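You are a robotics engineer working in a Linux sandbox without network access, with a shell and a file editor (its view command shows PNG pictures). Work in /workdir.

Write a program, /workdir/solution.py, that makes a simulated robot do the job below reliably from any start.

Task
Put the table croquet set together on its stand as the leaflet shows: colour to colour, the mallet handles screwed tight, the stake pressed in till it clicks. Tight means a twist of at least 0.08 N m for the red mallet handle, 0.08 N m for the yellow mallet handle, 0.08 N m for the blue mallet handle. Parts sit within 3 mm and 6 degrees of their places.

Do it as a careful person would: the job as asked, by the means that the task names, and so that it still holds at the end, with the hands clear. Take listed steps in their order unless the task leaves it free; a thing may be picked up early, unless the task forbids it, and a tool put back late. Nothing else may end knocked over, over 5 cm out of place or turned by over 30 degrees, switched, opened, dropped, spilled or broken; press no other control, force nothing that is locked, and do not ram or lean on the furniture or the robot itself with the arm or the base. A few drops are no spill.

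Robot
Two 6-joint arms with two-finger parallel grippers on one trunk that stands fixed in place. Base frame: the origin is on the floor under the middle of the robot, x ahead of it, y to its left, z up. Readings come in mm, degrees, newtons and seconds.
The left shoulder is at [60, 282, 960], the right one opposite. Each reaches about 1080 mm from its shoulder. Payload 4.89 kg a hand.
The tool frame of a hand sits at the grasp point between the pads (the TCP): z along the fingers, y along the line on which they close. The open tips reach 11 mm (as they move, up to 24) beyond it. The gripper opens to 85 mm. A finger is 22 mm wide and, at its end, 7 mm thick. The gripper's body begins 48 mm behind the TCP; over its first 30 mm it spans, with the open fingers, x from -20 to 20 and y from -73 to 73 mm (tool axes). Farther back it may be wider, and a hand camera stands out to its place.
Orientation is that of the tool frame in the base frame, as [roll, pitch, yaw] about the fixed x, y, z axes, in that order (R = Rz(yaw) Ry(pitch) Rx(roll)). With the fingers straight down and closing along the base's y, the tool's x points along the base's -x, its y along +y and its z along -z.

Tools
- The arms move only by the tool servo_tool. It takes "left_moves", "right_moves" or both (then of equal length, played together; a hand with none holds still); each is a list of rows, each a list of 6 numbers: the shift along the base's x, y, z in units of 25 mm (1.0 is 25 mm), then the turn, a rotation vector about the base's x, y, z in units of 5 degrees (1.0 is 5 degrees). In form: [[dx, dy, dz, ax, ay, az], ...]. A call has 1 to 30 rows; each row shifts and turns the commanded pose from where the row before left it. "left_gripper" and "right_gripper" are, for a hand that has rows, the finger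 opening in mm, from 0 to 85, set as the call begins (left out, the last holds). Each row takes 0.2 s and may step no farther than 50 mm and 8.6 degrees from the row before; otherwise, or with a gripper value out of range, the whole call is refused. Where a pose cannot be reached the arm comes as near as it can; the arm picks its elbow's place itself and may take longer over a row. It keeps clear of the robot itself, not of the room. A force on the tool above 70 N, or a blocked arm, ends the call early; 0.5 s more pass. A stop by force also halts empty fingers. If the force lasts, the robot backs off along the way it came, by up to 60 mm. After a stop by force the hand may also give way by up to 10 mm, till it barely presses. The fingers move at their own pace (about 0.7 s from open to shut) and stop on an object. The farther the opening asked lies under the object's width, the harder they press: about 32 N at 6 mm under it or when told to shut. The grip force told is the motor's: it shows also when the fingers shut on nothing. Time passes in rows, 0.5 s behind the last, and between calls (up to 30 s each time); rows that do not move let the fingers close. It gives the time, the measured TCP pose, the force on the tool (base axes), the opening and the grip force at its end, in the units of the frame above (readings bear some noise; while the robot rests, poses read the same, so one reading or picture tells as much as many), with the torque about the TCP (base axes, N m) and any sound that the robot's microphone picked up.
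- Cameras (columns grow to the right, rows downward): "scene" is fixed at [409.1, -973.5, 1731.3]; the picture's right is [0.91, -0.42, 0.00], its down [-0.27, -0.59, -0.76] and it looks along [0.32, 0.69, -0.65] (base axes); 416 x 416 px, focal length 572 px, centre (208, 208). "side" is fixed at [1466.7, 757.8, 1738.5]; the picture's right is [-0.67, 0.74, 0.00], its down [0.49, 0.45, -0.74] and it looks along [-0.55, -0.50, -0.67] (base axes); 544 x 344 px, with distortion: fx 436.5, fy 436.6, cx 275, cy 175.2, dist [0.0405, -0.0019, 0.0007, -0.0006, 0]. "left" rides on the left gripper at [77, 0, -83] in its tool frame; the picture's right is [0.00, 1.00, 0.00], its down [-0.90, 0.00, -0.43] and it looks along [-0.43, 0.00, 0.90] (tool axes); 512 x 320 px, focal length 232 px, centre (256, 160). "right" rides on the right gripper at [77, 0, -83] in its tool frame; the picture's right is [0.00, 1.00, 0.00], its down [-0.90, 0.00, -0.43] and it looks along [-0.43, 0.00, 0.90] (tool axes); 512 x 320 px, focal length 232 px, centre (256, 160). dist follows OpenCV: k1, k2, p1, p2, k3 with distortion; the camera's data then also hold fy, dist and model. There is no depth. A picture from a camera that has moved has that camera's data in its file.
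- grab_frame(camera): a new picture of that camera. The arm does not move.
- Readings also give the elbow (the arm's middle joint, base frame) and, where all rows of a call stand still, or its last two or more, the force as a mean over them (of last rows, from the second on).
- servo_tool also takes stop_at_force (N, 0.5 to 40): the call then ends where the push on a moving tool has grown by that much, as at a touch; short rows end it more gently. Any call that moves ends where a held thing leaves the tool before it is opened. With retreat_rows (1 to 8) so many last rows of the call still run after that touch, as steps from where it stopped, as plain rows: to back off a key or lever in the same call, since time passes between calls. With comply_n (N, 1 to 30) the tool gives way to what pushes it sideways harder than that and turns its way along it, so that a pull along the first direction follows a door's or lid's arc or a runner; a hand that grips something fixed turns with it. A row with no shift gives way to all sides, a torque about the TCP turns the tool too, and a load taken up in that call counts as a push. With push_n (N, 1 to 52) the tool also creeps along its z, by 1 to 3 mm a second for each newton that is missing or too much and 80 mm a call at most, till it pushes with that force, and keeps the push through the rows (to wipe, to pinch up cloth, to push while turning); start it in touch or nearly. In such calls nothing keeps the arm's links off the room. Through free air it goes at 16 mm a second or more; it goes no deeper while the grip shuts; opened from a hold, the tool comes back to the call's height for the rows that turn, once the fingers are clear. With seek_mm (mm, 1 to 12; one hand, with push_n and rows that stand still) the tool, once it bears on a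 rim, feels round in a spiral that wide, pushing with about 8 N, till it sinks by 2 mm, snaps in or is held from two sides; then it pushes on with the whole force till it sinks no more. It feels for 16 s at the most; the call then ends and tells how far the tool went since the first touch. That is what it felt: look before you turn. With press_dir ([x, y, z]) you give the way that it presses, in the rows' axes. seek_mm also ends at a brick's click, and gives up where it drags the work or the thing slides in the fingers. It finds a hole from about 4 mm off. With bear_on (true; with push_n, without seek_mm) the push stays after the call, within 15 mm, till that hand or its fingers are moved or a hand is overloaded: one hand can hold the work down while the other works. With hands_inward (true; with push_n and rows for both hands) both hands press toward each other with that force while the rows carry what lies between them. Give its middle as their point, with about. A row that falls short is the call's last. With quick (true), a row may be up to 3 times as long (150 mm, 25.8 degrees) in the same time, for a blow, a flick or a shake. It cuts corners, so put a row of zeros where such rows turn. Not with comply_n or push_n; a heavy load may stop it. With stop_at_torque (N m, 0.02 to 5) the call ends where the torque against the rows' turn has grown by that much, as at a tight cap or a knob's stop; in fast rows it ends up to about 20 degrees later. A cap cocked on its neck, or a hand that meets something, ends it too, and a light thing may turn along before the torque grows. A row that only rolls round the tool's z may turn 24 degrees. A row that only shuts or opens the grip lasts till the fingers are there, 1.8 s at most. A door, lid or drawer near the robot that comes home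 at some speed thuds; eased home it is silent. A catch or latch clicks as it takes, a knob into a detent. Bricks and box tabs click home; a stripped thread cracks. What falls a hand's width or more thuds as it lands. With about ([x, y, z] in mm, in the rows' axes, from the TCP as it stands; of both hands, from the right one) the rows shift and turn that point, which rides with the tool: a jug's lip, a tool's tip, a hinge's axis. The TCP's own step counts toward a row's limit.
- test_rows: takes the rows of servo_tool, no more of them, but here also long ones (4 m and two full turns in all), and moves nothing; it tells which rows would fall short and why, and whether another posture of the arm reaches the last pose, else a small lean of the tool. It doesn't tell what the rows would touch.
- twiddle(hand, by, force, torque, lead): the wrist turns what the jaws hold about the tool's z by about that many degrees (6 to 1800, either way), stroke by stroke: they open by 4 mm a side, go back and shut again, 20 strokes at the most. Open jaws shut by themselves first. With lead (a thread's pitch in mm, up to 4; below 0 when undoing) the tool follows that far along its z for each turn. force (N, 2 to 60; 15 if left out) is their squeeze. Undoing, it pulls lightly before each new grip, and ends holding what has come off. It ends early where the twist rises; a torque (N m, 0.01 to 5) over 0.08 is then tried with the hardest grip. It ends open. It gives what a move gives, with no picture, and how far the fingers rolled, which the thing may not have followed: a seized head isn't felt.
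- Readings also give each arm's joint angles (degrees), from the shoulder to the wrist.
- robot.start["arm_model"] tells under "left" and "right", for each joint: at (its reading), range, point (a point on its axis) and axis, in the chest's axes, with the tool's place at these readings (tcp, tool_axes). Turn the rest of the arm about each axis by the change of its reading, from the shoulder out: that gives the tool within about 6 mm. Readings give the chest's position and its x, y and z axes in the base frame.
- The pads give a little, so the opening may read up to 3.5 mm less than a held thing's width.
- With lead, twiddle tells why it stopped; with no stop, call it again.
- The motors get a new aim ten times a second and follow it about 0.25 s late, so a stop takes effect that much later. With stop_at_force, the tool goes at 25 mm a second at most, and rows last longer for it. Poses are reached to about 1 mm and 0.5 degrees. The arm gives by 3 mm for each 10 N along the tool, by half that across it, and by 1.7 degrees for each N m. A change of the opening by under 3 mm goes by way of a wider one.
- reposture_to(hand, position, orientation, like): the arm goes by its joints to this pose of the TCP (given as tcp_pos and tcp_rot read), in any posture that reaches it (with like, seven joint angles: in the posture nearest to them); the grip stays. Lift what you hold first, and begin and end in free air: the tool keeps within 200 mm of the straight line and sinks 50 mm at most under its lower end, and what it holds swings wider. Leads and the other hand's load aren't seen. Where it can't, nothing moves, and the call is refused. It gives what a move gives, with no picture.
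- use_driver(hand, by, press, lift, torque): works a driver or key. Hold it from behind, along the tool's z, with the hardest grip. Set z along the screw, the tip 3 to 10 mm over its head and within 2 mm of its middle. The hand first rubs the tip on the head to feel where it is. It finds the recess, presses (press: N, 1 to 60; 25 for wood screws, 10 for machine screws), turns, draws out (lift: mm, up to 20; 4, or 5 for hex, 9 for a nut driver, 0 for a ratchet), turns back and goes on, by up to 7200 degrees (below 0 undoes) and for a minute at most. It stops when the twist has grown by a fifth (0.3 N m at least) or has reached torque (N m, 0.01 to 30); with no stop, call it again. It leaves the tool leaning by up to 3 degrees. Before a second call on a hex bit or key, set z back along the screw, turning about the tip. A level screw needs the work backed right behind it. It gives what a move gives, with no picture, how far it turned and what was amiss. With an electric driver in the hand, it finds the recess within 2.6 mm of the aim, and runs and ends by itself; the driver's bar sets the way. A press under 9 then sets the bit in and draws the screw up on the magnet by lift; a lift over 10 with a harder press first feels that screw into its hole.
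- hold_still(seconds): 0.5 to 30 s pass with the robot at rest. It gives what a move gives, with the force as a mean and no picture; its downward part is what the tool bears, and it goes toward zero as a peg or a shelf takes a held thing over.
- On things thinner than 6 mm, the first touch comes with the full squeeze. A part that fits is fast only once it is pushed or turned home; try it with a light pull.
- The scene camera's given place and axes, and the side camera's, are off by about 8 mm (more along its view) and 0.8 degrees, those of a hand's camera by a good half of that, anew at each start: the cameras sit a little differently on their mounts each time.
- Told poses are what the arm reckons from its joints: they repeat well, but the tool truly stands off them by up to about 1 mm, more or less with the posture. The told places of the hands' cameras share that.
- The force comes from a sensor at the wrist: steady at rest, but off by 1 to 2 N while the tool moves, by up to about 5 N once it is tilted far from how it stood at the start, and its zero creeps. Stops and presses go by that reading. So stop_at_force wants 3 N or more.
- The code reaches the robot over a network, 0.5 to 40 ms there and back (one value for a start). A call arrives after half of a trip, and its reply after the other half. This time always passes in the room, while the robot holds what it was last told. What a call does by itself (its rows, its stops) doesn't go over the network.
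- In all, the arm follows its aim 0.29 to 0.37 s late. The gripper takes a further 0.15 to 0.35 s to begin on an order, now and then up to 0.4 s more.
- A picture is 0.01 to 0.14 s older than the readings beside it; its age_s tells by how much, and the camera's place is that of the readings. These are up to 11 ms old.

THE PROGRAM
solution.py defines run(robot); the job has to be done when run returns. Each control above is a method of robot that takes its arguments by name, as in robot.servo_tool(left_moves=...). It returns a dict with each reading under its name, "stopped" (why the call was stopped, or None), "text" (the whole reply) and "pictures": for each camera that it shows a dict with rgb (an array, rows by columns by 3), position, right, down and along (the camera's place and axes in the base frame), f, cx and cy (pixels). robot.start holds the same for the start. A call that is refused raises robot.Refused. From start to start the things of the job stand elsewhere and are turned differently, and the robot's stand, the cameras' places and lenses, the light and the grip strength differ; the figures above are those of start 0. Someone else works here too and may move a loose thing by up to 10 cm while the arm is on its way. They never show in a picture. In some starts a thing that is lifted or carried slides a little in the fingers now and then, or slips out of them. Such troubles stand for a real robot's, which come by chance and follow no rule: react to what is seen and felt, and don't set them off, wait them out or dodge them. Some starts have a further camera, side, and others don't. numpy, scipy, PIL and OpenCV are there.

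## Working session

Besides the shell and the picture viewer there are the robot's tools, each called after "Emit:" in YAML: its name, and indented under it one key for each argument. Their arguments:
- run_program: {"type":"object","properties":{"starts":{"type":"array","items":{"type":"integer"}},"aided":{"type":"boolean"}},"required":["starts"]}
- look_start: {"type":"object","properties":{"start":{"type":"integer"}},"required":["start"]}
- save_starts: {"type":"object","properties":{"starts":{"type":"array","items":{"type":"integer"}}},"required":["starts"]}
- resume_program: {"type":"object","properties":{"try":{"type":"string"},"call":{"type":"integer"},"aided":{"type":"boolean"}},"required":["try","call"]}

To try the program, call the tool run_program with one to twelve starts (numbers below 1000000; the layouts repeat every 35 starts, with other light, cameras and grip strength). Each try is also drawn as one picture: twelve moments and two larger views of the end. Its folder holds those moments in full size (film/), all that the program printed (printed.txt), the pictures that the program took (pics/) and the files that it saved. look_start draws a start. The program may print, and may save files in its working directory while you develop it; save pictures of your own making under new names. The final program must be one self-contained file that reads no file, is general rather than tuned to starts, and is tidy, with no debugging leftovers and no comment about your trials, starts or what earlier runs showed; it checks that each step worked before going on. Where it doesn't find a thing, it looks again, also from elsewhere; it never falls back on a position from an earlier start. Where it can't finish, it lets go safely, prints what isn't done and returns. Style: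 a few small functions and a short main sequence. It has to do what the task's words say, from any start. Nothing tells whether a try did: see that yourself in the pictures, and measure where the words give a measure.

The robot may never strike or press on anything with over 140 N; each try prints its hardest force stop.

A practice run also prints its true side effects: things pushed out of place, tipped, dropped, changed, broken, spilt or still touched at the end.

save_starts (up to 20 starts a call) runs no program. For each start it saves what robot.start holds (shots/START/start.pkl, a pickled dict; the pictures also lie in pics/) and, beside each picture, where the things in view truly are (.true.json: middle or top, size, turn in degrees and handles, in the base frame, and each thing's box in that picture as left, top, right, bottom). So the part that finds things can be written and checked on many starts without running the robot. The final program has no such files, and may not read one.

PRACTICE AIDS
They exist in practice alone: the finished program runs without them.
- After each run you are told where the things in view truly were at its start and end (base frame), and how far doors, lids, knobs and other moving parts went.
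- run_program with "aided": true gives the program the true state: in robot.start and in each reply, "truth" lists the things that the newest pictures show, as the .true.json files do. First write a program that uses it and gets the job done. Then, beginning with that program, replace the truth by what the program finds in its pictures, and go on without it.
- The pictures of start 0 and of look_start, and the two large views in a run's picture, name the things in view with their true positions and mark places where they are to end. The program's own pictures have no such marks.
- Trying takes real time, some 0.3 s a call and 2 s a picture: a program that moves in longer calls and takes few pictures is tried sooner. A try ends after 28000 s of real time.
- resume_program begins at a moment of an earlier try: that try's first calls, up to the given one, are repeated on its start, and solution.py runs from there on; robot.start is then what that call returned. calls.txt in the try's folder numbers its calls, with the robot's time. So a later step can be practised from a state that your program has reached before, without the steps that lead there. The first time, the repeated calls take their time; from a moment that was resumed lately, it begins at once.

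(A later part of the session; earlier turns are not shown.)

Emit:
run_program:
  starts: [214,220,222,225,226,228,229,230,231,232,234,235]
  aided: true

```text
start 214: the program ran to its end; ended at 1010 s after 392 calls; force stops 0; side effects: none; picture: runs/030_start214/film.png
truly, at the start (base frame, mm): croquet stand middle [804.0, 2.0, 758.0], turned 3.0 degrees; red mallet head middle [863.0, 255.0, 761.0], turned 127.0 degrees; red croquet ball middle [643.0, 235.0, 756.0], turned 42.0 degrees; yellow mallet head middle [792.0, 148.0, 753.0], turned -143.0 degrees; yellow croquet ball middle [625.0, 373.0, 764.0], turned -141.0 degrees; blue mallet head middle [602.0, 151.0, 753.0], turned 79.0 degrees; blue croquet ball middle [915.0, 154.0, 756.0], turned -149.0 degrees; wire hoop middle [663.0, -233.0, 782.0], turned -89.0 degrees; wire hoop middle [738.0, -231.0, 782.0], turned -89.0 degrees; wire hoop middle [664.0, -343.0, 782.0], turned -89.0 degrees; wire hoop middle [739.0, -341.0, 782.0], turned -89.0 degrees; red mallet handle middle [850.0, -315.0, 849.0], turned -89.0 degrees; yellow mallet handle middle [849.0, -195.0, 849.0], turned -89.0 degrees; blue mallet handle middle [849.0, -255.0, 849.0], turned -89.0 degrees; striped stake middle [851.0, -375.0, 803.0], turned -89.0 degrees; croquet parts board middle [775.0, 370.0, 746.0], turned -90.0 degrees
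truly, at the end (base frame, mm): croquet stand middle [732.0, 3.0, 758.0], turned 13.0 degrees; red mallet head middle [636.0, 32.0, 773.0], turned -166.0 degrees; red croquet ball middle [648.0, -22.0, 778.0], turned 23.0 degrees; yellow mallet head middle [721.0, 52.0, 773.0], turned -166.0 degrees; yellow croquet ball middle [734.0, -3.0, 778.0], turned -155.0 degrees; blue mallet head middle [806.0, 71.0, 773.0], turned -166.0 degrees; blue croquet ball middle [819.0, 17.0, 778.0], turned -165.0 degrees; wire hoop middle [700.0, -64.0, 794.0], turned -167.0 degrees; wire hoop middle [643.0, -77.0, 794.0], turned -167.0 degrees; wire hoop middle [760.0, -166.0, 746.0], turned -65.0 degrees; wire hoop middle [791.0, -42.0, 794.0], turned 13.0 degrees; red mallet handle middle [636.0, 32.0, 875.0], turned -53.0 degrees; yellow mallet handle middle [721.0, 52.0, 875.0], turned -63.0 degrees; blue mallet handle middle [806.0, 71.0, 875.0], turned -60.0 degrees; striped stake middle [851.0, -375.0, 803.0], turned -89.0 degrees; croquet parts board middle [760.0, -286.0, 751.0], turned -89.0 degrees
yellow mallet head: it slipped out of the fingers
hoop 4: it slipped out of the fingers
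hoop 4: the fingers did not close on it
hoop 4: the fingers did not close on it
ABORT the fingers did not close on it

start 220: the program ran to its end; ended at 1006 s after 393 calls; force stops 0; side effects: none; picture: runs/030_start220/film.png
truly, at the start (base frame, mm): croquet stand middle [807.0, 97.0, 758.0], turned 28.0 degrees; red mallet head middle [742.0, 281.0, 753.0], turned 2.0 degrees; red croquet ball middle [756.0, 583.0, 764.0], turned 91.0 degrees; yellow mallet head middle [679.0, 369.0, 761.0], turned -45.0 degrees; yellow croquet ball middle [894.0, 272.0, 756.0], turned -153.0 degrees; blue mallet head middle [949.0, 480.0, 761.0], turned -60.0 degrees; blue croquet ball middle [874.0, 381.0, 764.0], turned 88.0 degrees; wire hoop middle [724.0, -140.0, 782.0], turned -84.0 degrees; wire hoop middle [798.0, -133.0, 782.0], turned -84.0 degrees; wire hoop middle [734.0, -249.0, 782.0], turned -84.0 degrees; wire hoop middle [809.0, -242.0, 782.0], turned -84.0 degrees; red mallet handle middle [917.0, -206.0, 849.0], turned -84.0 degrees; yellow mallet handle middle [906.0, -87.0, 849.0], turned -84.0 degrees; blue mallet handle middle [911.0, -146.0, 849.0], turned -84.0 degrees; striped stake middle [923.0, -266.0, 803.0], turned -84.0 degrees; croquet parts board middle [825.0, -185.0, 751.0], turned -84.0 degrees
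truly, at the end (base frame, mm): croquet stand middle [779.0, 98.0, 758.0], turned 28.0 degrees; red mallet head middle [678.0, 101.0, 773.0], turned 29.0 degrees; red croquet ball middle [703.0, 51.0, 778.0], turned 5.0 degrees; yellow mallet head middle [756.0, 142.0, 773.0], turned 29.0 degrees; yellow croquet ball middle [781.0, 92.0, 778.0], turned -125.0 degrees; blue mallet head middle [834.0, 183.0, 773.0], turned -151.0 degrees; blue croquet ball middle [859.0, 133.0, 778.0], turned 81.0 degrees; wire hoop middle [765.0, 23.0, 794.0], turned -152.0 degrees; wire hoop middle [712.0, -2.0, 794.0], turned -152.0 degrees; wire hoop middle [725.0, -417.0, 742.0], turned 73.0 degrees; wire hoop middle [848.0, 67.0, 794.0], turned 28.0 degrees; red mallet handle middle [678.0, 101.0, 875.0], turned -54.0 degrees; yellow mallet handle middle [756.0, 142.0, 875.0], turned -72.0 degrees; blue mallet handle middle [834.0, 183.0, 875.0], turned 150.0 degrees; striped stake middle [923.0, -267.0, 803.0], turned -85.0 degrees; croquet parts board middle [824.0, -185.0, 751.0], turned -85.0 degrees
truly, parts that move: toaster lever slides from 0 (shut) to 76 (open) mm: -0 at the start, -0 to -0 on the way, -0 at the end; toaster browning dial turns from 0 (shut) to 250 (open) degrees: 100 at the start, 100 to 100 on the way, 100 at the end
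blue mallet handle: the stand is not where it was
blue mallet handle: the stand is not where it was
hoop 4: the stand is not where it was
hoop 4: the stand is not where it was
ABORT no way was found to take it

start 222: the program ran to its end; ended at 921 s after 331 calls; force stops 0; side effects: none; picture: runs/030_start222/film.png
truly, at the start (base frame, mm): croquet stand middle [729.0, -119.0, 758.0], turned 5.0 degrees; red mallet head middle [943.0, -118.0, 753.0], turned -68.0 degrees; red croquet ball middle [704.0, 178.0, 764.0], turned -111.0 degrees; yellow mallet head middle [908.0, 273.0, 761.0], turned 16.0 degrees; yellow croquet ball middle [688.0, 57.0, 756.0], turned -66.0 degrees; blue mallet head middle [804.0, 59.0, 753.0], turned -16.0 degrees; blue croquet ball middle [763.0, 160.0, 764.0], turned -154.0 degrees; wire hoop middle [658.0, -330.0, 782.0], turned -91.0 degrees; wire hoop middle [733.0, -332.0, 782.0], turned -91.0 degrees; wire hoop middle [656.0, -440.0, 782.0], turned -91.0 degrees; wire hoop middle [731.0, -442.0, 782.0], turned -91.0 degrees; red mallet handle middle [843.0, -419.0, 849.0], turned -91.0 degrees; yellow mallet handle middle [845.0, -299.0, 849.0], turned -91.0 degrees; blue mallet handle middle [844.0, -359.0, 849.0], turned -91.0 degrees; striped stake middle [841.0, -479.0, 803.0], turned -91.0 degrees; croquet parts board middle [753.0, -387.0, 751.0], turned -91.0 degrees
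truly, at the end (base frame, mm): croquet stand middle [729.0, -105.0, 758.0], turned 41.0 degrees; red mallet head middle [629.0, -124.0, 773.0], turned 42.0 degrees; red croquet ball middle [666.0, -166.0, 778.0], turned -161.0 degrees; yellow mallet head middle [697.0, -67.0, 773.0], turned 42.0 degrees; yellow croquet ball middle [733.0, -109.0, 778.0], turned -57.0 degrees; blue mallet head middle [763.0, -10.0, 773.0], turned 42.0 degrees; blue croquet ball middle [800.0, -52.0, 778.0], turned -173.0 degrees; wire hoop middle [731.0, -179.0, 794.0], turned 41.0 degrees; wire hoop middle [688.0, -218.0, 794.0], turned 41.0 degrees; wire hoop middle [847.0, -80.0, 794.0], turned 41.0 degrees; wire hoop middle [802.0, -119.0, 794.0], turned 40.0 degrees; red mallet handle middle [629.0, -124.0, 875.0], turned -60.0 degrees; yellow mallet handle middle [697.0, -67.0, 875.0], turned -63.0 degrees; blue mallet handle middle [763.0, -10.0, 875.0], turned -58.0 degrees; striped stake middle [767.0, -149.0, 816.0], turned -68.0 degrees; croquet parts board middle [753.0, -387.0, 751.0], turned -91.0 degrees
truly, parts that move: toaster cancel button slides from 0 (shut) to 2 (open) mm: -0 at the start, -0 to -0 on the way, -0 at the end; toaster lever slides from 0 (shut) to 76 (open) mm: -0 at the start, -0 to -0 on the way, -0 at the end
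blue mallet head: the fingers did not close on it
The set is together.

start 225: the program ran to its end; ended at 268 s after 120 calls; force stops 0; side effects: none; picture: runs/030_start225/film.png
truly, at the start (base frame, mm): croquet stand middle [801.0, 6.0, 758.0], turned -178.0 degrees; red mallet head middle [715.0, 141.0, 753.0], turned -1.0 degrees; red croquet ball middle [844.0, 389.0, 764.0], turned 177.0 degrees; yellow mallet head middle [633.0, 267.0, 761.0], turned -61.0 degrees; yellow croquet ball middle [799.0, 530.0, 756.0], turned -149.0 degrees; blue mallet head middle [840.0, 451.0, 761.0], turned 25.0 degrees; blue croquet ball middle [889.0, 200.0, 756.0], turned 60.0 degrees; wire hoop middle [679.0, -235.0, 782.0], turned -90.0 degrees; wire hoop middle [754.0, -235.0, 782.0], turned -90.0 degrees; wire hoop middle [678.0, -345.0, 782.0], turned -90.0 degrees; wire hoop middle [753.0, -345.0, 782.0], turned -90.0 degrees; red mallet handle middle [865.0, -320.0, 849.0], turned -90.0 degrees; yellow mallet handle middle [865.0, -200.0, 849.0], turned -90.0 degrees; blue mallet handle middle [865.0, -260.0, 849.0], turned -90.0 degrees; striped stake middle [865.0, -380.0, 803.0], turned -90.0 degrees; croquet parts board middle [775.0, -290.0, 751.0], turned -90.0 degrees
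truly, at the end (base frame, mm): croquet stand middle [801.0, 6.0, 758.0], turned -178.0 degrees; red mallet head middle [891.0, -40.0, 773.0], turned 2.0 degrees; red croquet ball middle [844.0, 389.0, 764.0], turned 177.0 degrees; yellow mallet head middle [803.0, -44.0, 773.0], turned 2.0 degrees; yellow croquet ball middle [799.0, 530.0, 756.0], turned -149.0 degrees; blue mallet head middle [766.0, 121.0, 753.0], turned 25.0 degrees; blue croquet ball middle [889.0, 200.0, 756.0], turned 60.0 degrees; wire hoop middle [679.0, -235.0, 782.0], turned -90.0 degrees; wire hoop middle [754.0, -235.0, 782.0], turned -90.0 degrees; wire hoop middle [678.0, -345.0, 782.0], turned -90.0 degrees; wire hoop middle [753.0, -345.0, 782.0], turned -90.0 degrees; red mallet handle middle [865.0, -320.0, 849.0], turned -90.0 degrees; yellow mallet handle middle [865.0, -200.0, 849.0], turned -90.0 degrees; blue mallet handle middle [865.0, -260.0, 849.0], turned -90.0 degrees; striped stake middle [865.0, -380.0, 803.0], turned -90.0 degrees; croquet parts board middle [758.0, 368.0, 746.0], turned -90.0 degrees
yellow mallet head: it slipped out of the fingers
yellow mallet head: the left arm did not get there (stopped in row 1 (left hand): the held thing left the tool; the commanded pose is now the measured one)
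yellow mallet head: it cannot be handed over
ABORT it slipped out of the fingers

start 226: the program ran to its end; ended at 139 s after 57 calls; force stops 0; side effects: none; picture: runs/030_start226/film.png
truly, at the start (base frame, mm): croquet stand middle [835.0, 51.0, 758.0], turned 21.0 degrees; red mallet head middle [686.0, 543.0, 758.0], turned -110.0 degrees; red croquet ball middle [956.0, 225.0, 756.0], turned -23.0 degrees; yellow mallet head middle [821.0, 506.0, 761.0], turned -41.0 degrees; yellow croquet ball middle [749.0, 465.0, 764.0], turned 140.0 degrees; blue mallet head middle [827.0, 270.0, 758.0], turned -124.0 degrees; blue croquet ball middle [671.0, 414.0, 764.0], turned -53.0 degrees; wire hoop middle [729.0, -185.0, 782.0], turned -90.0 degrees; wire hoop middle [804.0, -185.0, 782.0], turned -90.0 degrees; wire hoop middle [729.0, -295.0, 782.0], turned -90.0 degrees; wire hoop middle [804.0, -295.0, 782.0], turned -90.0 degrees; red mallet handle middle [915.0, -270.0, 849.0], turned -90.0 degrees; yellow mallet handle middle [915.0, -150.0, 849.0], turned -90.0 degrees; blue mallet handle middle [915.0, -210.0, 849.0], turned -90.0 degrees; striped stake middle [915.0, -330.0, 803.0], turned -90.0 degrees; croquet parts board middle [820.0, 413.0, 746.0], turned -87.0 degrees
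truly, at the end (base frame, mm): croquet stand middle [835.0, 51.0, 758.0], turned 21.0 degrees; red mallet head middle [686.0, 543.0, 758.0], turned -110.0 degrees; red croquet ball middle [956.0, 225.0, 756.0], turned -23.0 degrees; yellow mallet head middle [821.0, 506.0, 761.0], turned -41.0 degrees; yellow croquet ball middle [749.0, 465.0, 764.0], turned 140.0 degrees; blue mallet head middle [827.0, 270.0, 758.0], turned -124.0 degrees; blue croquet ball middle [671.0, 414.0, 764.0], turned -53.0 degrees; wire hoop middle [729.0, -185.0, 782.0], turned -90.0 degrees; wire hoop middle [804.0, -185.0, 782.0], turned -90.0 degrees; wire hoop middle [729.0, -295.0, 782.0], turned -90.0 degrees; wire hoop middle [804.0, -295.0, 782.0], turned -90.0 degrees; red mallet handle middle [915.0, -270.0, 849.0], turned -90.0 degrees; yellow mallet handle middle [915.0, -150.0, 849.0], turned -90.0 degrees; blue mallet handle middle [915.0, -210.0, 849.0], turned -90.0 degrees; striped stake middle [915.0, -330.0, 803.0], turned -90.0 degrees; croquet parts board middle [825.0, -240.0, 751.0], turned -90.0 degrees
red mallet head: the pictures of the stand disagree
red mallet head: the pictures of the stand disagree
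ABORT the pictures of the stand disagree

start 228: the program ran to its end; ended at 359 s after 168 calls; force stops 0; side effects: cq handle red is still touched; picture: runs/030_start228/film.png
truly, at the start (base frame, mm): croquet stand middle [749.0, 127.0, 758.0], turned -86.0 degrees; red mallet head middle [891.0, 264.0, 753.0], turned -92.0 degrees; red croquet ball middle [892.0, 588.0, 764.0], turned -45.0 degrees; yellow mallet head middle [964.0, 518.0, 761.0], turned 154.0 degrees; yellow croquet ball middle [803.0, 651.0, 756.0], turned -131.0 degrees; blue mallet head middle [660.0, 480.0, 758.0], turned -106.0 degrees; blue croquet ball middle [853.0, 353.0, 764.0], turned 91.0 degrees; wire hoop middle [720.0, -126.0, 782.0], turned -93.0 degrees; wire hoop middle [795.0, -130.0, 782.0], turned -93.0 degrees; wire hoop middle [714.0, -236.0, 782.0], turned -93.0 degrees; wire hoop middle [789.0, -240.0, 782.0], turned -93.0 degrees; red mallet handle middle [901.0, -222.0, 849.0], turned -93.0 degrees; yellow mallet handle middle [908.0, -102.0, 849.0], turned -93.0 degrees; blue mallet handle middle [905.0, -162.0, 849.0], turned -93.0 degrees; striped stake middle [898.0, -282.0, 803.0], turned -93.0 degrees
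truly, at the end (base frame, mm): croquet stand middle [749.0, 127.0, 758.0], turned -86.0 degrees; red mallet head middle [791.0, 219.0, 773.0], turned 94.0 degrees; red croquet ball middle [736.0, 214.0, 778.0], turned -71.0 degrees; yellow mallet head middle [798.0, 131.0, 773.0], turned 94.0 degrees; yellow croquet ball middle [743.0, 127.0, 778.0], turned 142.0 degrees; blue mallet head middle [805.0, 43.0, 773.0], turned 95.0 degrees; blue croquet ball middle [749.0, 39.0, 778.0], turned 62.0 degrees; wire hoop middle [720.0, -126.0, 782.0], turned -93.0 degrees; wire hoop middle [795.0, -130.0, 782.0], turned -93.0 degrees; red mallet handle middle [777.0, 39.0, 896.0], turned -35.0 degrees; yellow mallet handle middle [908.0, -102.0, 849.0], turned -93.0 degrees; blue mallet handle middle [905.0, -162.0, 849.0], turned -93.0 degrees; striped stake middle [898.0, -282.0, 803.0], turned -93.0 degrees; croquet parts board middle [813.0, -187.0, 751.0], turned -93.0 degrees; croquet parts board middle [825.0, 470.0, 746.0], turned -90.0 degrees
truly, parts that move: toaster browning dial turns from 0 (shut) to 250 (open) degrees: 100 at the start, 100 to 100 on the way, 100 at the end
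red mallet handle: the stand is not where it was
red mallet handle: the stand is not where it was
red mallet handle: it slipped out of the fingers
red mallet handle: the handle is not where it was
ABORT the fingers did not close on it

start 229: the program ran to its end; ended at 1013 s after 370 calls; force stops 0; side effects: none; picture: runs/030_start229/film.png
truly, at the start (base frame, mm): croquet stand middle [783.0, 12.0, 758.0], turned 90.0 degrees; red mallet head middle [740.0, 223.0, 758.0], turned 79.0 degrees; red croquet ball middle [635.0, 192.0, 756.0], turned -30.0 degrees; yellow mallet head middle [761.0, 301.0, 761.0], turned 4.0 degrees; yellow croquet ball middle [601.0, 288.0, 756.0], turned 134.0 degrees; blue mallet head middle [905.0, 367.0, 761.0], turned -161.0 degrees; blue croquet ball middle [921.0, 284.0, 764.0], turned -178.0 degrees; wire hoop middle [679.0, -235.0, 782.0], turned -90.0 degrees; wire hoop middle [754.0, -235.0, 782.0], turned -90.0 degrees; wire hoop middle [678.0, -345.0, 782.0], turned -90.0 degrees; wire hoop middle [753.0, -345.0, 782.0], turned -90.0 degrees; red mallet handle middle [865.0, -320.0, 849.0], turned -90.0 degrees; yellow mallet handle middle [865.0, -200.0, 849.0], turned -90.0 degrees; blue mallet handle middle [865.0, -260.0, 849.0], turned -90.0 degrees; striped stake middle [865.0, -380.0, 803.0], turned -90.0 degrees; croquet parts board middle [775.0, -290.0, 751.0], turned -90.0 degrees
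truly, at the end (base frame, mm): croquet stand middle [783.0, 12.0, 758.0], turned 90.0 degrees; red mallet head middle [733.0, -76.0, 773.0], turned -89.0 degrees; red croquet ball middle [789.0, -76.0, 778.0], turned -62.0 degrees; yellow mallet head middle [733.0, 12.0, 773.0], turned -89.0 degrees; yellow croquet ball middle [789.0, 12.0, 778.0], turned 103.0 degrees; blue mallet head middle [734.0, 100.0, 773.0], turned 91.0 degrees; blue croquet ball middle [790.0, 100.0, 778.0], turned -179.0 degrees; wire hoop middle [841.0, -36.0, 794.0], turned -90.0 degrees; wire hoop middle [841.0, -93.0, 794.0], turned -89.0 degrees; wire hoop middle [898.0, 124.0, 742.0], turned 85.0 degrees; wire hoop middle [841.0, 59.0, 794.0], turned 90.0 degrees; red mallet handle middle [733.0, -76.0, 875.0], turned -68.0 degrees; yellow mallet handle middle [733.0, 12.0, 875.0], turned -53.0 degrees; blue mallet handle middle [734.0, 100.0, 875.0], turned -58.0 degrees; striped stake middle [865.0, -380.0, 803.0], turned -90.0 degrees; croquet leaflet middle [1110.0, 293.0, 873.0], turned -101.0 degrees
hoop 4: it does not sit in its place
hoop 4: no way was found to take it
hoop 4: no way was found to take it
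hoop 4: no way was found to take it
ABORT no way was found to take it

start 230: the program ran to its end; ended at 850 s after 298 calls; force stops 0; side effects: none; picture: runs/030_start230/film.png
truly, at the start (base frame, mm): croquet stand middle [748.0, -28.0, 758.0], turned 121.0 degrees; red mallet head middle [736.0, 175.0, 757.0], turned 34.0 degrees; red croquet ball middle [628.0, 420.0, 764.0], turned 108.0 degrees; yellow mallet head middle [805.0, 320.0, 761.0], turned -65.0 degrees; yellow croquet ball middle [878.0, 214.0, 764.0], turned -144.0 degrees; blue mallet head middle [879.0, 343.0, 761.0], turned -120.0 degrees; blue croquet ball middle [631.0, 215.0, 764.0], turned -176.0 degrees; wire hoop middle [670.0, -286.0, 782.0], turned -90.0 degrees; wire hoop middle [745.0, -286.0, 782.0], turned -90.0 degrees; wire hoop middle [670.0, -396.0, 782.0], turned -90.0 degrees; wire hoop middle [745.0, -396.0, 782.0], turned -90.0 degrees; red mallet handle middle [857.0, -371.0, 849.0], turned -90.0 degrees; yellow mallet handle middle [857.0, -251.0, 849.0], turned -90.0 degrees; blue mallet handle middle [857.0, -311.0, 849.0], turned -90.0 degrees; striped stake middle [856.0, -431.0, 803.0], turned -90.0 degrees; croquet parts board middle [767.0, -341.0, 751.0], turned -90.0 degrees
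truly, at the end (base frame, mm): croquet stand middle [718.0, -29.0, 758.0], turned 121.0 degrees; red mallet head middle [720.0, -130.0, 773.0], turned -58.0 degrees; red croquet ball middle [768.0, -101.0, 778.0], turned 79.0 degrees; yellow mallet head middle [675.0, -55.0, 773.0], turned -58.0 degrees; yellow croquet ball middle [723.0, -26.0, 778.0], turned -172.0 degrees; blue mallet head middle [630.0, 21.0, 773.0], turned 122.0 degrees; blue croquet ball middle [678.0, 50.0, 778.0], turned 155.0 degrees; wire hoop middle [791.0, -39.0, 794.0], turned -59.0 degrees; wire hoop middle [821.0, -89.0, 794.0], turned 121.0 degrees; wire hoop middle [715.0, 92.0, 794.0], turned -59.0 degrees; wire hoop middle [742.0, 41.0, 794.0], turned -59.0 degrees; red mallet handle middle [720.0, -130.0, 875.0], turned -68.0 degrees; yellow mallet handle middle [675.0, -55.0, 875.0], turned -68.0 degrees; blue mallet handle middle [630.0, 21.0, 875.0], turned -55.0 degrees; striped stake middle [768.0, 1.0, 816.0], turned -74.0 degrees; croquet parts board middle [765.0, -341.0, 751.0], turned -90.0 degrees
truly, parts that move: toaster cancel button slides from 0 (shut) to 2 (open) mm: -0 at the start, -0 to -0 on the way, -0 at the end
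The set is together.

start 231: the program ran to its end; ended at 977 s after 352 calls; force stops 0; side effects: none; picture: runs/030_start231/film.png
truly, at the start (base frame, mm): croquet stand middle [818.0, 112.0, 758.0], turned 158.0 degrees; red mallet head middle [663.0, 427.0, 759.0], turned -116.0 degrees; red croquet ball middle [676.0, 284.0, 764.0], turned 77.0 degrees; yellow mallet head middle [819.0, 302.0, 761.0], turned 112.0 degrees; yellow croquet ball middle [811.0, 534.0, 756.0], turned 69.0 degrees; blue mallet head middle [828.0, 431.0, 761.0], turned 155.0 degrees; blue croquet ball middle [961.0, 357.0, 764.0], turned 179.0 degrees; wire hoop middle [729.0, -235.0, 782.0], turned -90.0 degrees; wire hoop middle [804.0, -235.0, 782.0], turned -90.0 degrees; wire hoop middle [728.0, -345.0, 782.0], turned -90.0 degrees; wire hoop middle [803.0, -345.0, 782.0], turned -90.0 degrees; red mallet handle middle [915.0, -320.0, 849.0], turned -90.0 degrees; yellow mallet handle middle [915.0, -200.0, 849.0], turned -90.0 degrees; blue mallet handle middle [915.0, -260.0, 849.0], turned -90.0 degrees; striped stake middle [915.0, -380.0, 803.0], turned -90.0 degrees; croquet parts board middle [825.0, 370.0, 746.0], turned -90.0 degrees
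truly, at the end (base frame, mm): croquet stand middle [743.0, 6.0, 758.0], turned 113.0 degrees; red mallet head middle [732.0, -95.0, 773.0], turned 115.0 degrees; red croquet ball middle [783.0, -73.0, 778.0], turned 41.0 degrees; yellow mallet head middle [697.0, -14.0, 773.0], turned 115.0 degrees; yellow croquet ball middle [748.0, 8.0, 778.0], turned 3.0 degrees; blue mallet head middle [662.0, 67.0, 773.0], turned 115.0 degrees; blue croquet ball middle [713.0, 89.0, 778.0], turned 172.0 degrees; wire hoop middle [814.0, -15.0, 794.0], turned -67.0 degrees; wire hoop middle [838.0, -67.0, 794.0], turned 113.0 degrees; wire hoop middle [753.0, 125.0, 794.0], turned 114.0 degrees; wire hoop middle [777.0, 71.0, 794.0], turned 114.0 degrees; red mallet handle middle [732.0, -95.0, 875.0], turned -76.0 degrees; yellow mallet handle middle [697.0, -14.0, 875.0], turned -66.0 degrees; blue mallet handle middle [662.0, 67.0, 875.0], turned -63.0 degrees; striped stake middle [796.0, 29.0, 816.0], turned -37.0 degrees; croquet parts board middle [825.0, 370.0, 746.0], turned -90.0 degrees
red mallet head: it slipped out of the fingers
The set is together.

start 232: the program ran to its end; ended at 916 s after 339 calls; force stops 0; side effects: none; picture: runs/030_start232/film.png
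truly, at the start (base frame, mm): croquet stand middle [819.0, 2.0, 758.0], turned -95.0 degrees; red mallet head middle [750.0, 445.0, 758.0], turned -90.0 degrees; red croquet ball middle [624.0, 129.0, 756.0], turned -168.0 degrees; yellow mallet head middle [672.0, 467.0, 753.0], turned 177.0 degrees; yellow croquet ball middle [735.0, 161.0, 756.0], turned -171.0 degrees; blue mallet head middle [906.0, 220.0, 761.0], turned 10.0 degrees; blue croquet ball middle [667.0, 20.0, 756.0], turned 156.0 degrees; wire hoop middle [679.0, -285.0, 782.0], turned -90.0 degrees; wire hoop middle [754.0, -285.0, 782.0], turned -90.0 degrees; wire hoop middle [678.0, -395.0, 782.0], turned -90.0 degrees; wire hoop middle [753.0, -395.0, 782.0], turned -90.0 degrees; red mallet handle middle [865.0, -370.0, 849.0], turned -90.0 degrees; yellow mallet handle middle [865.0, -250.0, 849.0], turned -90.0 degrees; blue mallet handle middle [865.0, -310.0, 849.0], turned -90.0 degrees; striped stake middle [865.0, -430.0, 803.0], turned -90.0 degrees; croquet parts board middle [775.0, -340.0, 751.0], turned -90.0 degrees
truly, at the end (base frame, mm): croquet stand middle [729.0, -74.0, 758.0], turned -158.0 degrees; red mallet head middle [829.0, -88.0, 773.0], turned -157.0 degrees; red croquet ball middle [808.0, -36.0, 778.0], turned -176.0 degrees; yellow mallet head middle [747.0, -121.0, 773.0], turned -157.0 degrees; yellow croquet ball middle [727.0, -69.0, 778.0], turned 151.0 degrees; blue mallet head middle [667.0, -154.0, 773.0], turned 23.0 degrees; blue croquet ball middle [645.0, -102.0, 778.0], turned 178.0 degrees; wire hoop middle [751.0, -3.0, 794.0], turned 22.0 degrees; wire hoop middle [805.0, 19.0, 794.0], turned -158.0 degrees; wire hoop middle [610.0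, -61.0, 794.0], turned 21.0 degrees; wire hoop middle [664.0, -39.0, 794.0], turned 22.0 degrees; red mallet handle middle [829.0, -88.0, 875.0], turned -61.0 degrees; yellow mallet handle middle [747.0, -121.0, 875.0], turned -82.0 degrees; blue mallet handle middle [667.0, -154.0, 875.0], turned -79.0 degrees; striped stake middle [707.0, -21.0, 816.0], turned -53.0 degrees; croquet parts board middle [774.0, -340.0, 751.0], turned -90.0 degrees
truly, parts that move: toaster cancel button slides from 0 (shut) to 2 (open) mm: -0 at the start, -0 to -0 on the way, -0 at the end
red mallet handle: it did not go in
The set is together.

start 234: the program ran to its end; ended at 853 s after 301 calls; force stops 0; side effects: none; picture: runs/030_start234/film.png
truly, at the start (base frame, mm): croquet stand middle [790.0, 5.0, 758.0], turned -50.0 degrees; red mallet head middle [789.0, 302.0, 761.0], turned 92.0 degrees; red croquet ball middle [636.0, 281.0, 764.0], turned 109.0 degrees; yellow mallet head middle [757.0, 485.0, 753.0], turned 75.0 degrees; yellow croquet ball middle [918.0, 319.0, 764.0], turned -146.0 degrees; blue mallet head middle [844.0, 258.0, 761.0], turned -112.0 degrees; blue croquet ball middle [773.0, 393.0, 764.0], turned -3.0 degrees; wire hoop middle [679.0, -285.0, 782.0], turned -90.0 degrees; wire hoop middle [754.0, -285.0, 782.0], turned -90.0 degrees; wire hoop middle [678.0, -395.0, 782.0], turned -90.0 degrees; wire hoop middle [753.0, -395.0, 782.0], turned -90.0 degrees; red mallet handle middle [865.0, -370.0, 849.0], turned -90.0 degrees; yellow mallet handle middle [865.0, -250.0, 849.0], turned -90.0 degrees; blue mallet handle middle [865.0, -310.0, 849.0], turned -90.0 degrees; striped stake middle [865.0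, -430.0, 803.0], turned -90.0 degrees; croquet parts board middle [782.0, 305.0, 746.0], turned -91.0 degrees
truly, at the end (base frame, mm): croquet stand middle [715.0, 5.0, 758.0], turned -67.0 degrees; red mallet head middle [728.0, 105.0, 773.0], turned -66.0 degrees; red croquet ball middle [676.0, 84.0, 778.0], turned 101.0 degrees; yellow mallet head middle [761.0, 24.0, 773.0], turned -66.0 degrees; yellow croquet ball middle [710.0, 3.0, 778.0], turned -153.0 degrees; blue mallet head middle [795.0, -57.0, 773.0], turned 114.0 degrees; blue croquet ball middle [743.0, -79.0, 778.0], turned -49.0 degrees; wire hoop middle [642.0, 25.0, 794.0], turned -67.0 degrees; wire hoop middle [621.0, 79.0, 794.0], turned -67.0 degrees; wire hoop middle [702.0, -114.0, 794.0], turned -67.0 degrees; wire hoop middle [681.0, -60.0, 794.0], turned -67.0 degrees; red mallet handle middle [728.0, 105.0, 875.0], turned -63.0 degrees; yellow mallet handle middle [761.0, 24.0, 875.0], turned -64.0 degrees; blue mallet handle middle [795.0, -57.0, 875.0], turned -62.0 degrees; striped stake middle [662.0, -17.0, 816.0], turned -53.0 degrees; croquet parts board middle [773.0, -340.0, 751.0], turned -90.0 degrees
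truly, parts that move: toaster cancel button slides from 0 (shut) to 2 (open) mm: -0 at the start, -0 to -0 on the way, -0 at the end
The set is together.

start 235: the program ran to its end; ended at 877 s after 317 calls; force stops 0; side effects: none; picture: runs/030_start235/film.png
truly, at the start (base frame, mm): croquet stand middle [755.0, -43.0, 758.0], turned -168.0 degrees; red mallet head middle [775.0, 560.0, 753.0], turned -51.0 degrees; red croquet ball middle [843.0, 297.0, 764.0], turned 170.0 degrees; yellow mallet head middle [639.0, 495.0, 758.0], turned -89.0 degrees; yellow croquet ball middle [794.0, 119.0, 756.0], turned 89.0 degrees; blue mallet head middle [904.0, 421.0, 761.0], turned 171.0 degrees; blue croquet ball middle [927.0, 252.0, 764.0], turned 5.0 degrees; wire hoop middle [679.0, -235.0, 782.0], turned -90.0 degrees; wire hoop middle [754.0, -235.0, 782.0], turned -90.0 degrees; wire hoop middle [678.0, -345.0, 782.0], turned -90.0 degrees; wire hoop middle [753.0, -345.0, 782.0], turned -90.0 degrees; red mallet handle middle [865.0, -320.0, 849.0], turned -90.0 degrees; yellow mallet handle middle [865.0, -200.0, 849.0], turned -90.0 degrees; blue mallet handle middle [865.0, -260.0, 849.0], turned -90.0 degrees; striped stake middle [865.0, -380.0, 803.0], turned -90.0 degrees; croquet parts board middle [782.0, 350.0, 746.0], turned -91.0 degrees
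truly, at the end (base frame, mm): croquet stand middle [725.0, -58.0, 758.0], turned -177.0 degrees; red mallet head middle [816.0, -103.0, 773.0], turned -175.0 degrees; red croquet ball middle [813.0, -47.0, 778.0], turned 145.0 degrees; yellow mallet head middle [728.0, -108.0, 773.0], turned -175.0 degrees; yellow croquet ball middle [725.0, -52.0, 778.0], turned 61.0 degrees; blue mallet head middle [641.0, -113.0, 773.0], turned -175.0 degrees; blue croquet ball middle [637.0, -57.0, 778.0], turned -20.0 degrees; wire hoop middle [768.0, 2.0, 794.0], turned -176.0 degrees; wire hoop middle [826.0, 5.0, 794.0], turned -177.0 degrees; wire hoop middle [617.0, -6.0, 794.0], turned 3.0 degrees; wire hoop middle [674.0, -4.0, 794.0], turned 3.0 degrees; red mallet handle middle [816.0, -103.0, 875.0], turned -69.0 degrees; yellow mallet handle middle [728.0, -108.0, 875.0], turned -68.0 degrees; blue mallet handle middle [641.0, -113.0, 875.0], turned -70.0 degrees; striped stake middle [722.0, 0.0, 816.0], turned -73.0 degrees; croquet parts board middle [782.0, 350.0, 746.0], turned -91.0 degrees
truly, parts that move: toaster browning dial turns from 0 (shut) to 250 (open) degrees: 100 at the start, 100 to 100 on the way, 100 at the end
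The set is together.
```

```bash
cd /workdir/dev; wc -l src/*.py; ls /workdir/runs | tail -20; cat src/a_geometry.py
```

```text
  217 src/a_geometry.py
  271 src/b_vision.py
  301 src/c_motion.py
  193 src/d_find.py
  430 src/e_job.py
 1412 total
027_start114
027_start116
027_start41
027_start6
028_start36
028_start40
029_start37
029_start40
030_start214
030_start220
030_start222
030_start225
030_start226
030_start228
030_start229
030_start230
030_start231
030_start232
030_start234
030_start235
"""Put the table croquet set together on its stand, in the order of the leaflet.

Lengths are in mm and angles in degrees. A pose is a 4 x 4 matrix in the base frame.
Things are found by fitting the outlines of their shapes to the hand cameras' pictures.
"""
import copy
import itertools
import re
from dataclasses import dataclass

import cv2
import numpy as np
from numpy.linalg import inv, norm
from scipy.spatial.transform import Rotation

TABLE = 740.0
WORK_AREA = np.array([[570, -680], [1090, 680]])
COLOURS = ("red", "yellow", "blue")


class Trouble(Exception):
    """A step did not work out."""


# ------------------------------------------------------------------ geometry

def shift(x=0.0, y=0.0, z=0.0):
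    pose = np.eye(4)
    pose[:3, 3] = x, y, z
    return pose


def turn(x=0.0, y=0.0, z=0.0):
    pose = np.eye(4)
    pose[:3, :3] = cv2.Rodrigues(np.radians([x, y, z], dtype=float))[0]
    return pose


def carried(pose, points):
    """Points of a body's own frame, with the body at a pose (or at each of many)."""
    return points @ pose[..., :3, :3].swapaxes(-1, -2) + pose[..., None, :3, 3]


def step(start, end):
    """The shift and the rotation vector from one pose to another."""
    rotation = Rotation.from_matrix(end[:3, :3] @ start[:3, :3].T)
    return end[:3, 3] - start[:3, 3], rotation.as_rotvec(degrees=True)


def angle(a, b):
    """The angle between unit vectors."""
    return np.degrees(np.arccos(np.clip((a * b).sum(-1), -1, 1)))


def spins(count):
    return np.array([turn(z=360 * i / count) for i in range(count)])


def lathe(*profile):
    """Points on a body that is round about z, from pairs of radius and height."""
    return np.vstack([carried(spins(32), np.array([[r, 0, z]]))[:, 0] for r, z in profile])


def slab(a, b, corner, *heights):
    """Points on a rectangle with round corners and half sides a and b, at some heights."""
    arc = np.radians([0, 30, 60, 90])
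    return np.array([[i * (a - corner + corner * np.cos(t)), j * (b - corner + corner * np.sin(t)), z]
                     for i in (-1, 1) for j in (-1, 1) for t in arc for z in heights])


def beads(blocks):
    """Spheres (x, y, z, radius) that fill blocks given as middle and half sides."""
    spheres = []
    for block in blocks:
        radius = min(block[3:])
        lines = [c + np.linspace(radius - h, h - radius, 1 + int(np.ceil(2 * (h - radius) / max(radius, 6))))
                 for c, h in zip(block[:3], block[3:])]
        spheres += [(*point, radius) for point in itertools.product(*lines)]
    return np.array(spheres)


UP = np.array([0, 0, 1.0])
DOWN = turn(y=180)


# ------------------------------------------------------------------ the parts

@dataclass(eq=False)
class Part:
    name: str
    kind: str
    pieces: list        # convex shapes as (points, paint); a later one covers an earlier one
    probes: list        # (point, paint) for the coarse search, which starts from the first
    blocks: list        # middle and half sides, for keeping clear
    rests: list         # ways it may lie: (attitude, height of the first probe over the table, yaws to try)
    twins: np.ndarray   # turns that leave it the same
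    grips: list         # holds with which it can be put in place: (tool pose in its frame, width, cost)
    seat: np.ndarray = None     # its place in the stand's frame
    catches: list = ()          # holds for taking it up when it has fallen over, to hand it on
    touches: list = ()          # holds for the work on it once it is in its seat
    girth: float = 0.0          # how far from the z axis its probes show
    pose: np.ndarray = None     # where it was last seen
    mounted: bool = False       # it is on the stand
    clicked: bool = False
    done: bool = False
    failures: int = 0

    def centre(self, pose=None):
        return carried(self.pose if pose is None else pose, np.array([self.blocks[0][:3]], float))[..., 0, :]

    def anchor(self, pose):
        return carried(pose, np.array([self.probes[0][0]], float))[..., 0, :]

    def points(self, pose):
        return carried(pose, np.vstack([points for points, _ in self.pieces]))


def upright(pose):
    return pose[..., 2, 2] > 0.75


def grips(point, yaw, width, backs, leans=range(-30, 61, 15), cost=0):
    """Holds on a point of a part, from its top or leaning; a positive lean brings the camera on top."""
    return [(shift(*point) @ turn(z=yaw) @ DOWN @ turn(y=lean) @ shift(z=-back), width, cost + 2 * i + abs(lean) / 15)
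            for lean in leans for i, back in enumerate(backs)]


ACROSS = (-105, -90, -75, 75, 90, 105)


def make_stand():
    base = np.vstack([slab(135, 77.5, 2, 1, 18.5), slab(133.5, 76, 1, 20)])
    pieces, probes = [(base, "wood")], [((0, 34, 27), "yellow")]
    blocks, holds = [(0, 0, 10, 135, 77.5, 10), (0, -58, 28, 131, 5, 8)], []
    for u, colour in zip((-88, 0, 88), COLOURS):
        pieces += [(slab(37.8, 17.8, 0.1, 20, 29.3) + (u, 50, 0), colour),
                   (lathe((12.7, 20), (12.7, 24)) + (u, -6, 0), colour)]
        probes += [((u + i, v, 27), colour) for i, v in ((-25, 34), (25, 34), (-25, 66), (25, 66), (-10, -6), (10, -6))]
        probes += [((u + i, -30, 20), "wood") for i in (-30, 30)]
        blocks += [(u, 50, 24.7, 37.8, 17.8, 4.7)]
        holds += grips((u, 50, 24), 0, 35.6, (21,), cost=abs(u) / 20) + grips((u, 50, 24), 180, 35.6, (21,), cost=abs(u) / 20)
    pieces += [(lathe((2.4, 36)) + (i * u, -58, 0), "hole") for u in (26, 68, 84, 126) for i in (-1, 1)]
    probes += [((u, v, 20), "wood") for u in (-105, -47, 47, 105) for v in (-70, -45)]
    return Part("stand", "stand", pieces, probes, blocks, [(np.eye(4), 27, 90)], spins(1), holds)


def make_head(colour, u):
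    body = carried(turn(y=90), np.vstack([slab(12.9, 12.9, 5, -31, 31), slab(11.2, 11.2, 4, -33, 33)]))
    probes = [((x, y, 3), colour) for x, y in ((0, 0), (0, -9), (0, 9), (-16, -7), (-16, 7), (16, -7), (16, 7), (-30, 0), (30, 0))]
    rests = [(np.eye(4), 19, 24), (turn(y=90), 36, 12)]
    holds = grips((0, 0, 0), 0, 26, (20, 24)) + grips((0, 0, 0), 90, 66, (13, 17, 21), cost=12)
    catches = grips((0, 0, 0), 90, 66, (13, 17), (0, *ACROSS, 150, 180, -150))
    catches += [(turn(x=roll) @ turn(y=90) @ hold, width, cost)
                for roll in range(0, 360, 90) for hold, width, cost in grips((0, 0, 19), 0, 26, (24,), (-20, 0, 20), 8)]
    return Part(f"{colour} mallet head", "head", [(body, colour), (lathe((5.3, 13)), "hole")], probes,
                [(0, 0, 0, 33, 13, 13)], rests, spins(2), holds, shift(u, 50, 33), catches)


def make_ball(colour, u):
    body = lathe(*[(16.1 * np.cos(t), 16.1 * np.sin(t)) for t in np.radians(np.arange(-85, 86, 10))])
    probes = [((0, 0, 0), colour)] + [(point, colour) for point in lathe((11, 0))[::4]]
    twins = np.array([spin @ turn(y=lean) for spin in spins(12) for lean in (0, 15, 30, -15, -30)])
    return Part(f"{colour} ball", "ball", [(body, colour)], probes, [(0, 0, 0, 16, 16, 16)], [(np.eye(4), 20, 1)], twins,
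                [(DOWN @ shift(z=-back), 32, back - 13) for back in (13, 18)], shift(u, -6, 38))


def make_handle(colour, u):
    pieces = [(lathe((7.5, 12), (7.5, 15)), "pale"), (lathe((6, 15), (6, 142)), "pale"),
              (lathe((6.5, 142), (8, 145), (8, 199), (6, 202)), colour)]
    probes = [((0, 0, z), colour) for z in (172, 147, 155, 163, 181, 189, 197)] + [((0, 0, z), "pale") for z in (130, 105, 80)]
    rests = [(np.eye(4), 180, 1), (turn(y=90), 14, 72)]
    catches = [hold for z in (110, 75, 40) for hold in grips((0, 0, z), 0, 12, (12, 18, 21), ACROSS, (110 - z) / 10)]
    return Part(f"{colour} mallet handle", "handle", pieces, probes, [(0, 0, 101, 8, 8, 101)], rests, spins(24),
                grips((0, 0, 178), 0, 16, (10, 18, 22, 26)), shift(u, 50, 43), catches, grips((0, 0, 178), 0, 34, (18,), (0,)), 7)


def make_hoop(number, u):
    leg = lathe((0.5, 0), (1.5, 1), (1.5, 60))
    bar = carried(shift(z=66.5) @ turn(y=90), lathe((1.5, -14), (1.5, 14)))
    pieces = [(leg + (21, 0, 0), "wire"), (leg - (21, 0, 0), "wire"), (bar, "wire")]
    probes = [((x, 0, 66.5), "white") for x in (0, -15, -8, 8, 15)] + [((x, 0, z), "wire") for x in (-21, 21) for z in (56, 42, 28)]
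    rests = [(np.eye(4), 74.5, 48), (turn(x=90), 7, 48)]
    catches = [hold for x in (-21, 21) for z in (22, 38, 8) for hold in grips((x, 0, z), 90, 3, (14, 22.5), ACROSS, abs(z - 22) / 4)]
    catches += grips((21, 0, 22), 0, 3, (14,), (-90,)) + grips((21, 0, 22), 180, 3, (14,), (90,))
    leans = range(-30, 46, 15)      # only in the hoop's plane: pads that lie askew to the wire twist it in its holes
    return Part(f"hoop {number}", "hoop", pieces, probes, [(0, 0, 34, 22.5, 1.5, 34)], rests, spins(2),
                grips((0, 0, 66.5), 0, 3, (10, 17), leans), shift(u, -58, 20), catches, grips((0, 0, 66.5), 0, 24, (17.5,)))


def make_stake():
    bands = ((15, 62, "pale"), (62, 71, "blue band"), (75, 84, "yellow"), (88, 97, "red band"))
    pieces = [(lathe((7, low), (7, high)), paint) for low, high, paint in bands] + [(lathe((7, 97), (7, 99), (3, 108)), "pale")]
    probes = [((0, 0, z), paint) for z, paint in ((92.5, "red band"), (79.5, "yellow"), (66.5, "blue band"), (45, "pale"), (102, "pale"))]
    rests = [(np.eye(4), 101.5, 1), (turn(y=90), 13, 36)]
    catches = [hold for z in (45, 20) for hold in grips((0, 0, z), 0, 14, (12, 19, 22), ACROSS, (45 - z) / 10)]
    return Part("stake", "stake", pieces, probes, [(0, 0, 54, 7, 7, 54)], rests, spins(24),
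                grips((0, 0, 86), 0, 14, (12, 19, 23, 27)), shift(0, -58, 22), catches, grips((0, 0, 108), 0, 0, (24,)), 7)


def make_parts():
    """The parts, in the order of the leaflet's steps."""
    parts = [make(colour, u) for make in (make_head, make_ball, make_handle) for colour, u in zip(COLOURS, (-88, 0, 88))]
    return parts + [make_hoop(i + 1, u) for i, u in enumerate((-105, -47, 47, 105))] + [make_stake()]


def finger_blocks(opening):
    """Both fingers in the tool frame; their tips swing forward as they close."""
    tip = 24.3 - 57 * (1 - np.sqrt(1 - (opening / 114 - 0.105) ** 2))
    inner = opening / 2
    return [block for s in (-1, 1) for block in (
        (0, s * (inner + 3.6), tip - 19, 11, 3.6, 19),
        (0, s * (inner + 7), tip - 29, 11, 7, 14),
        (0, s * (inner + 14), tip - 57, 14, 14, 14))]


HAND_BLOCKS = [(0, 0, -70, 22, 62, 22), (0, 0, -150, 42, 42, 70), (52, 0, -108, 30, 14, 14), (82, 0, -93, 27, 27, 27)]
```

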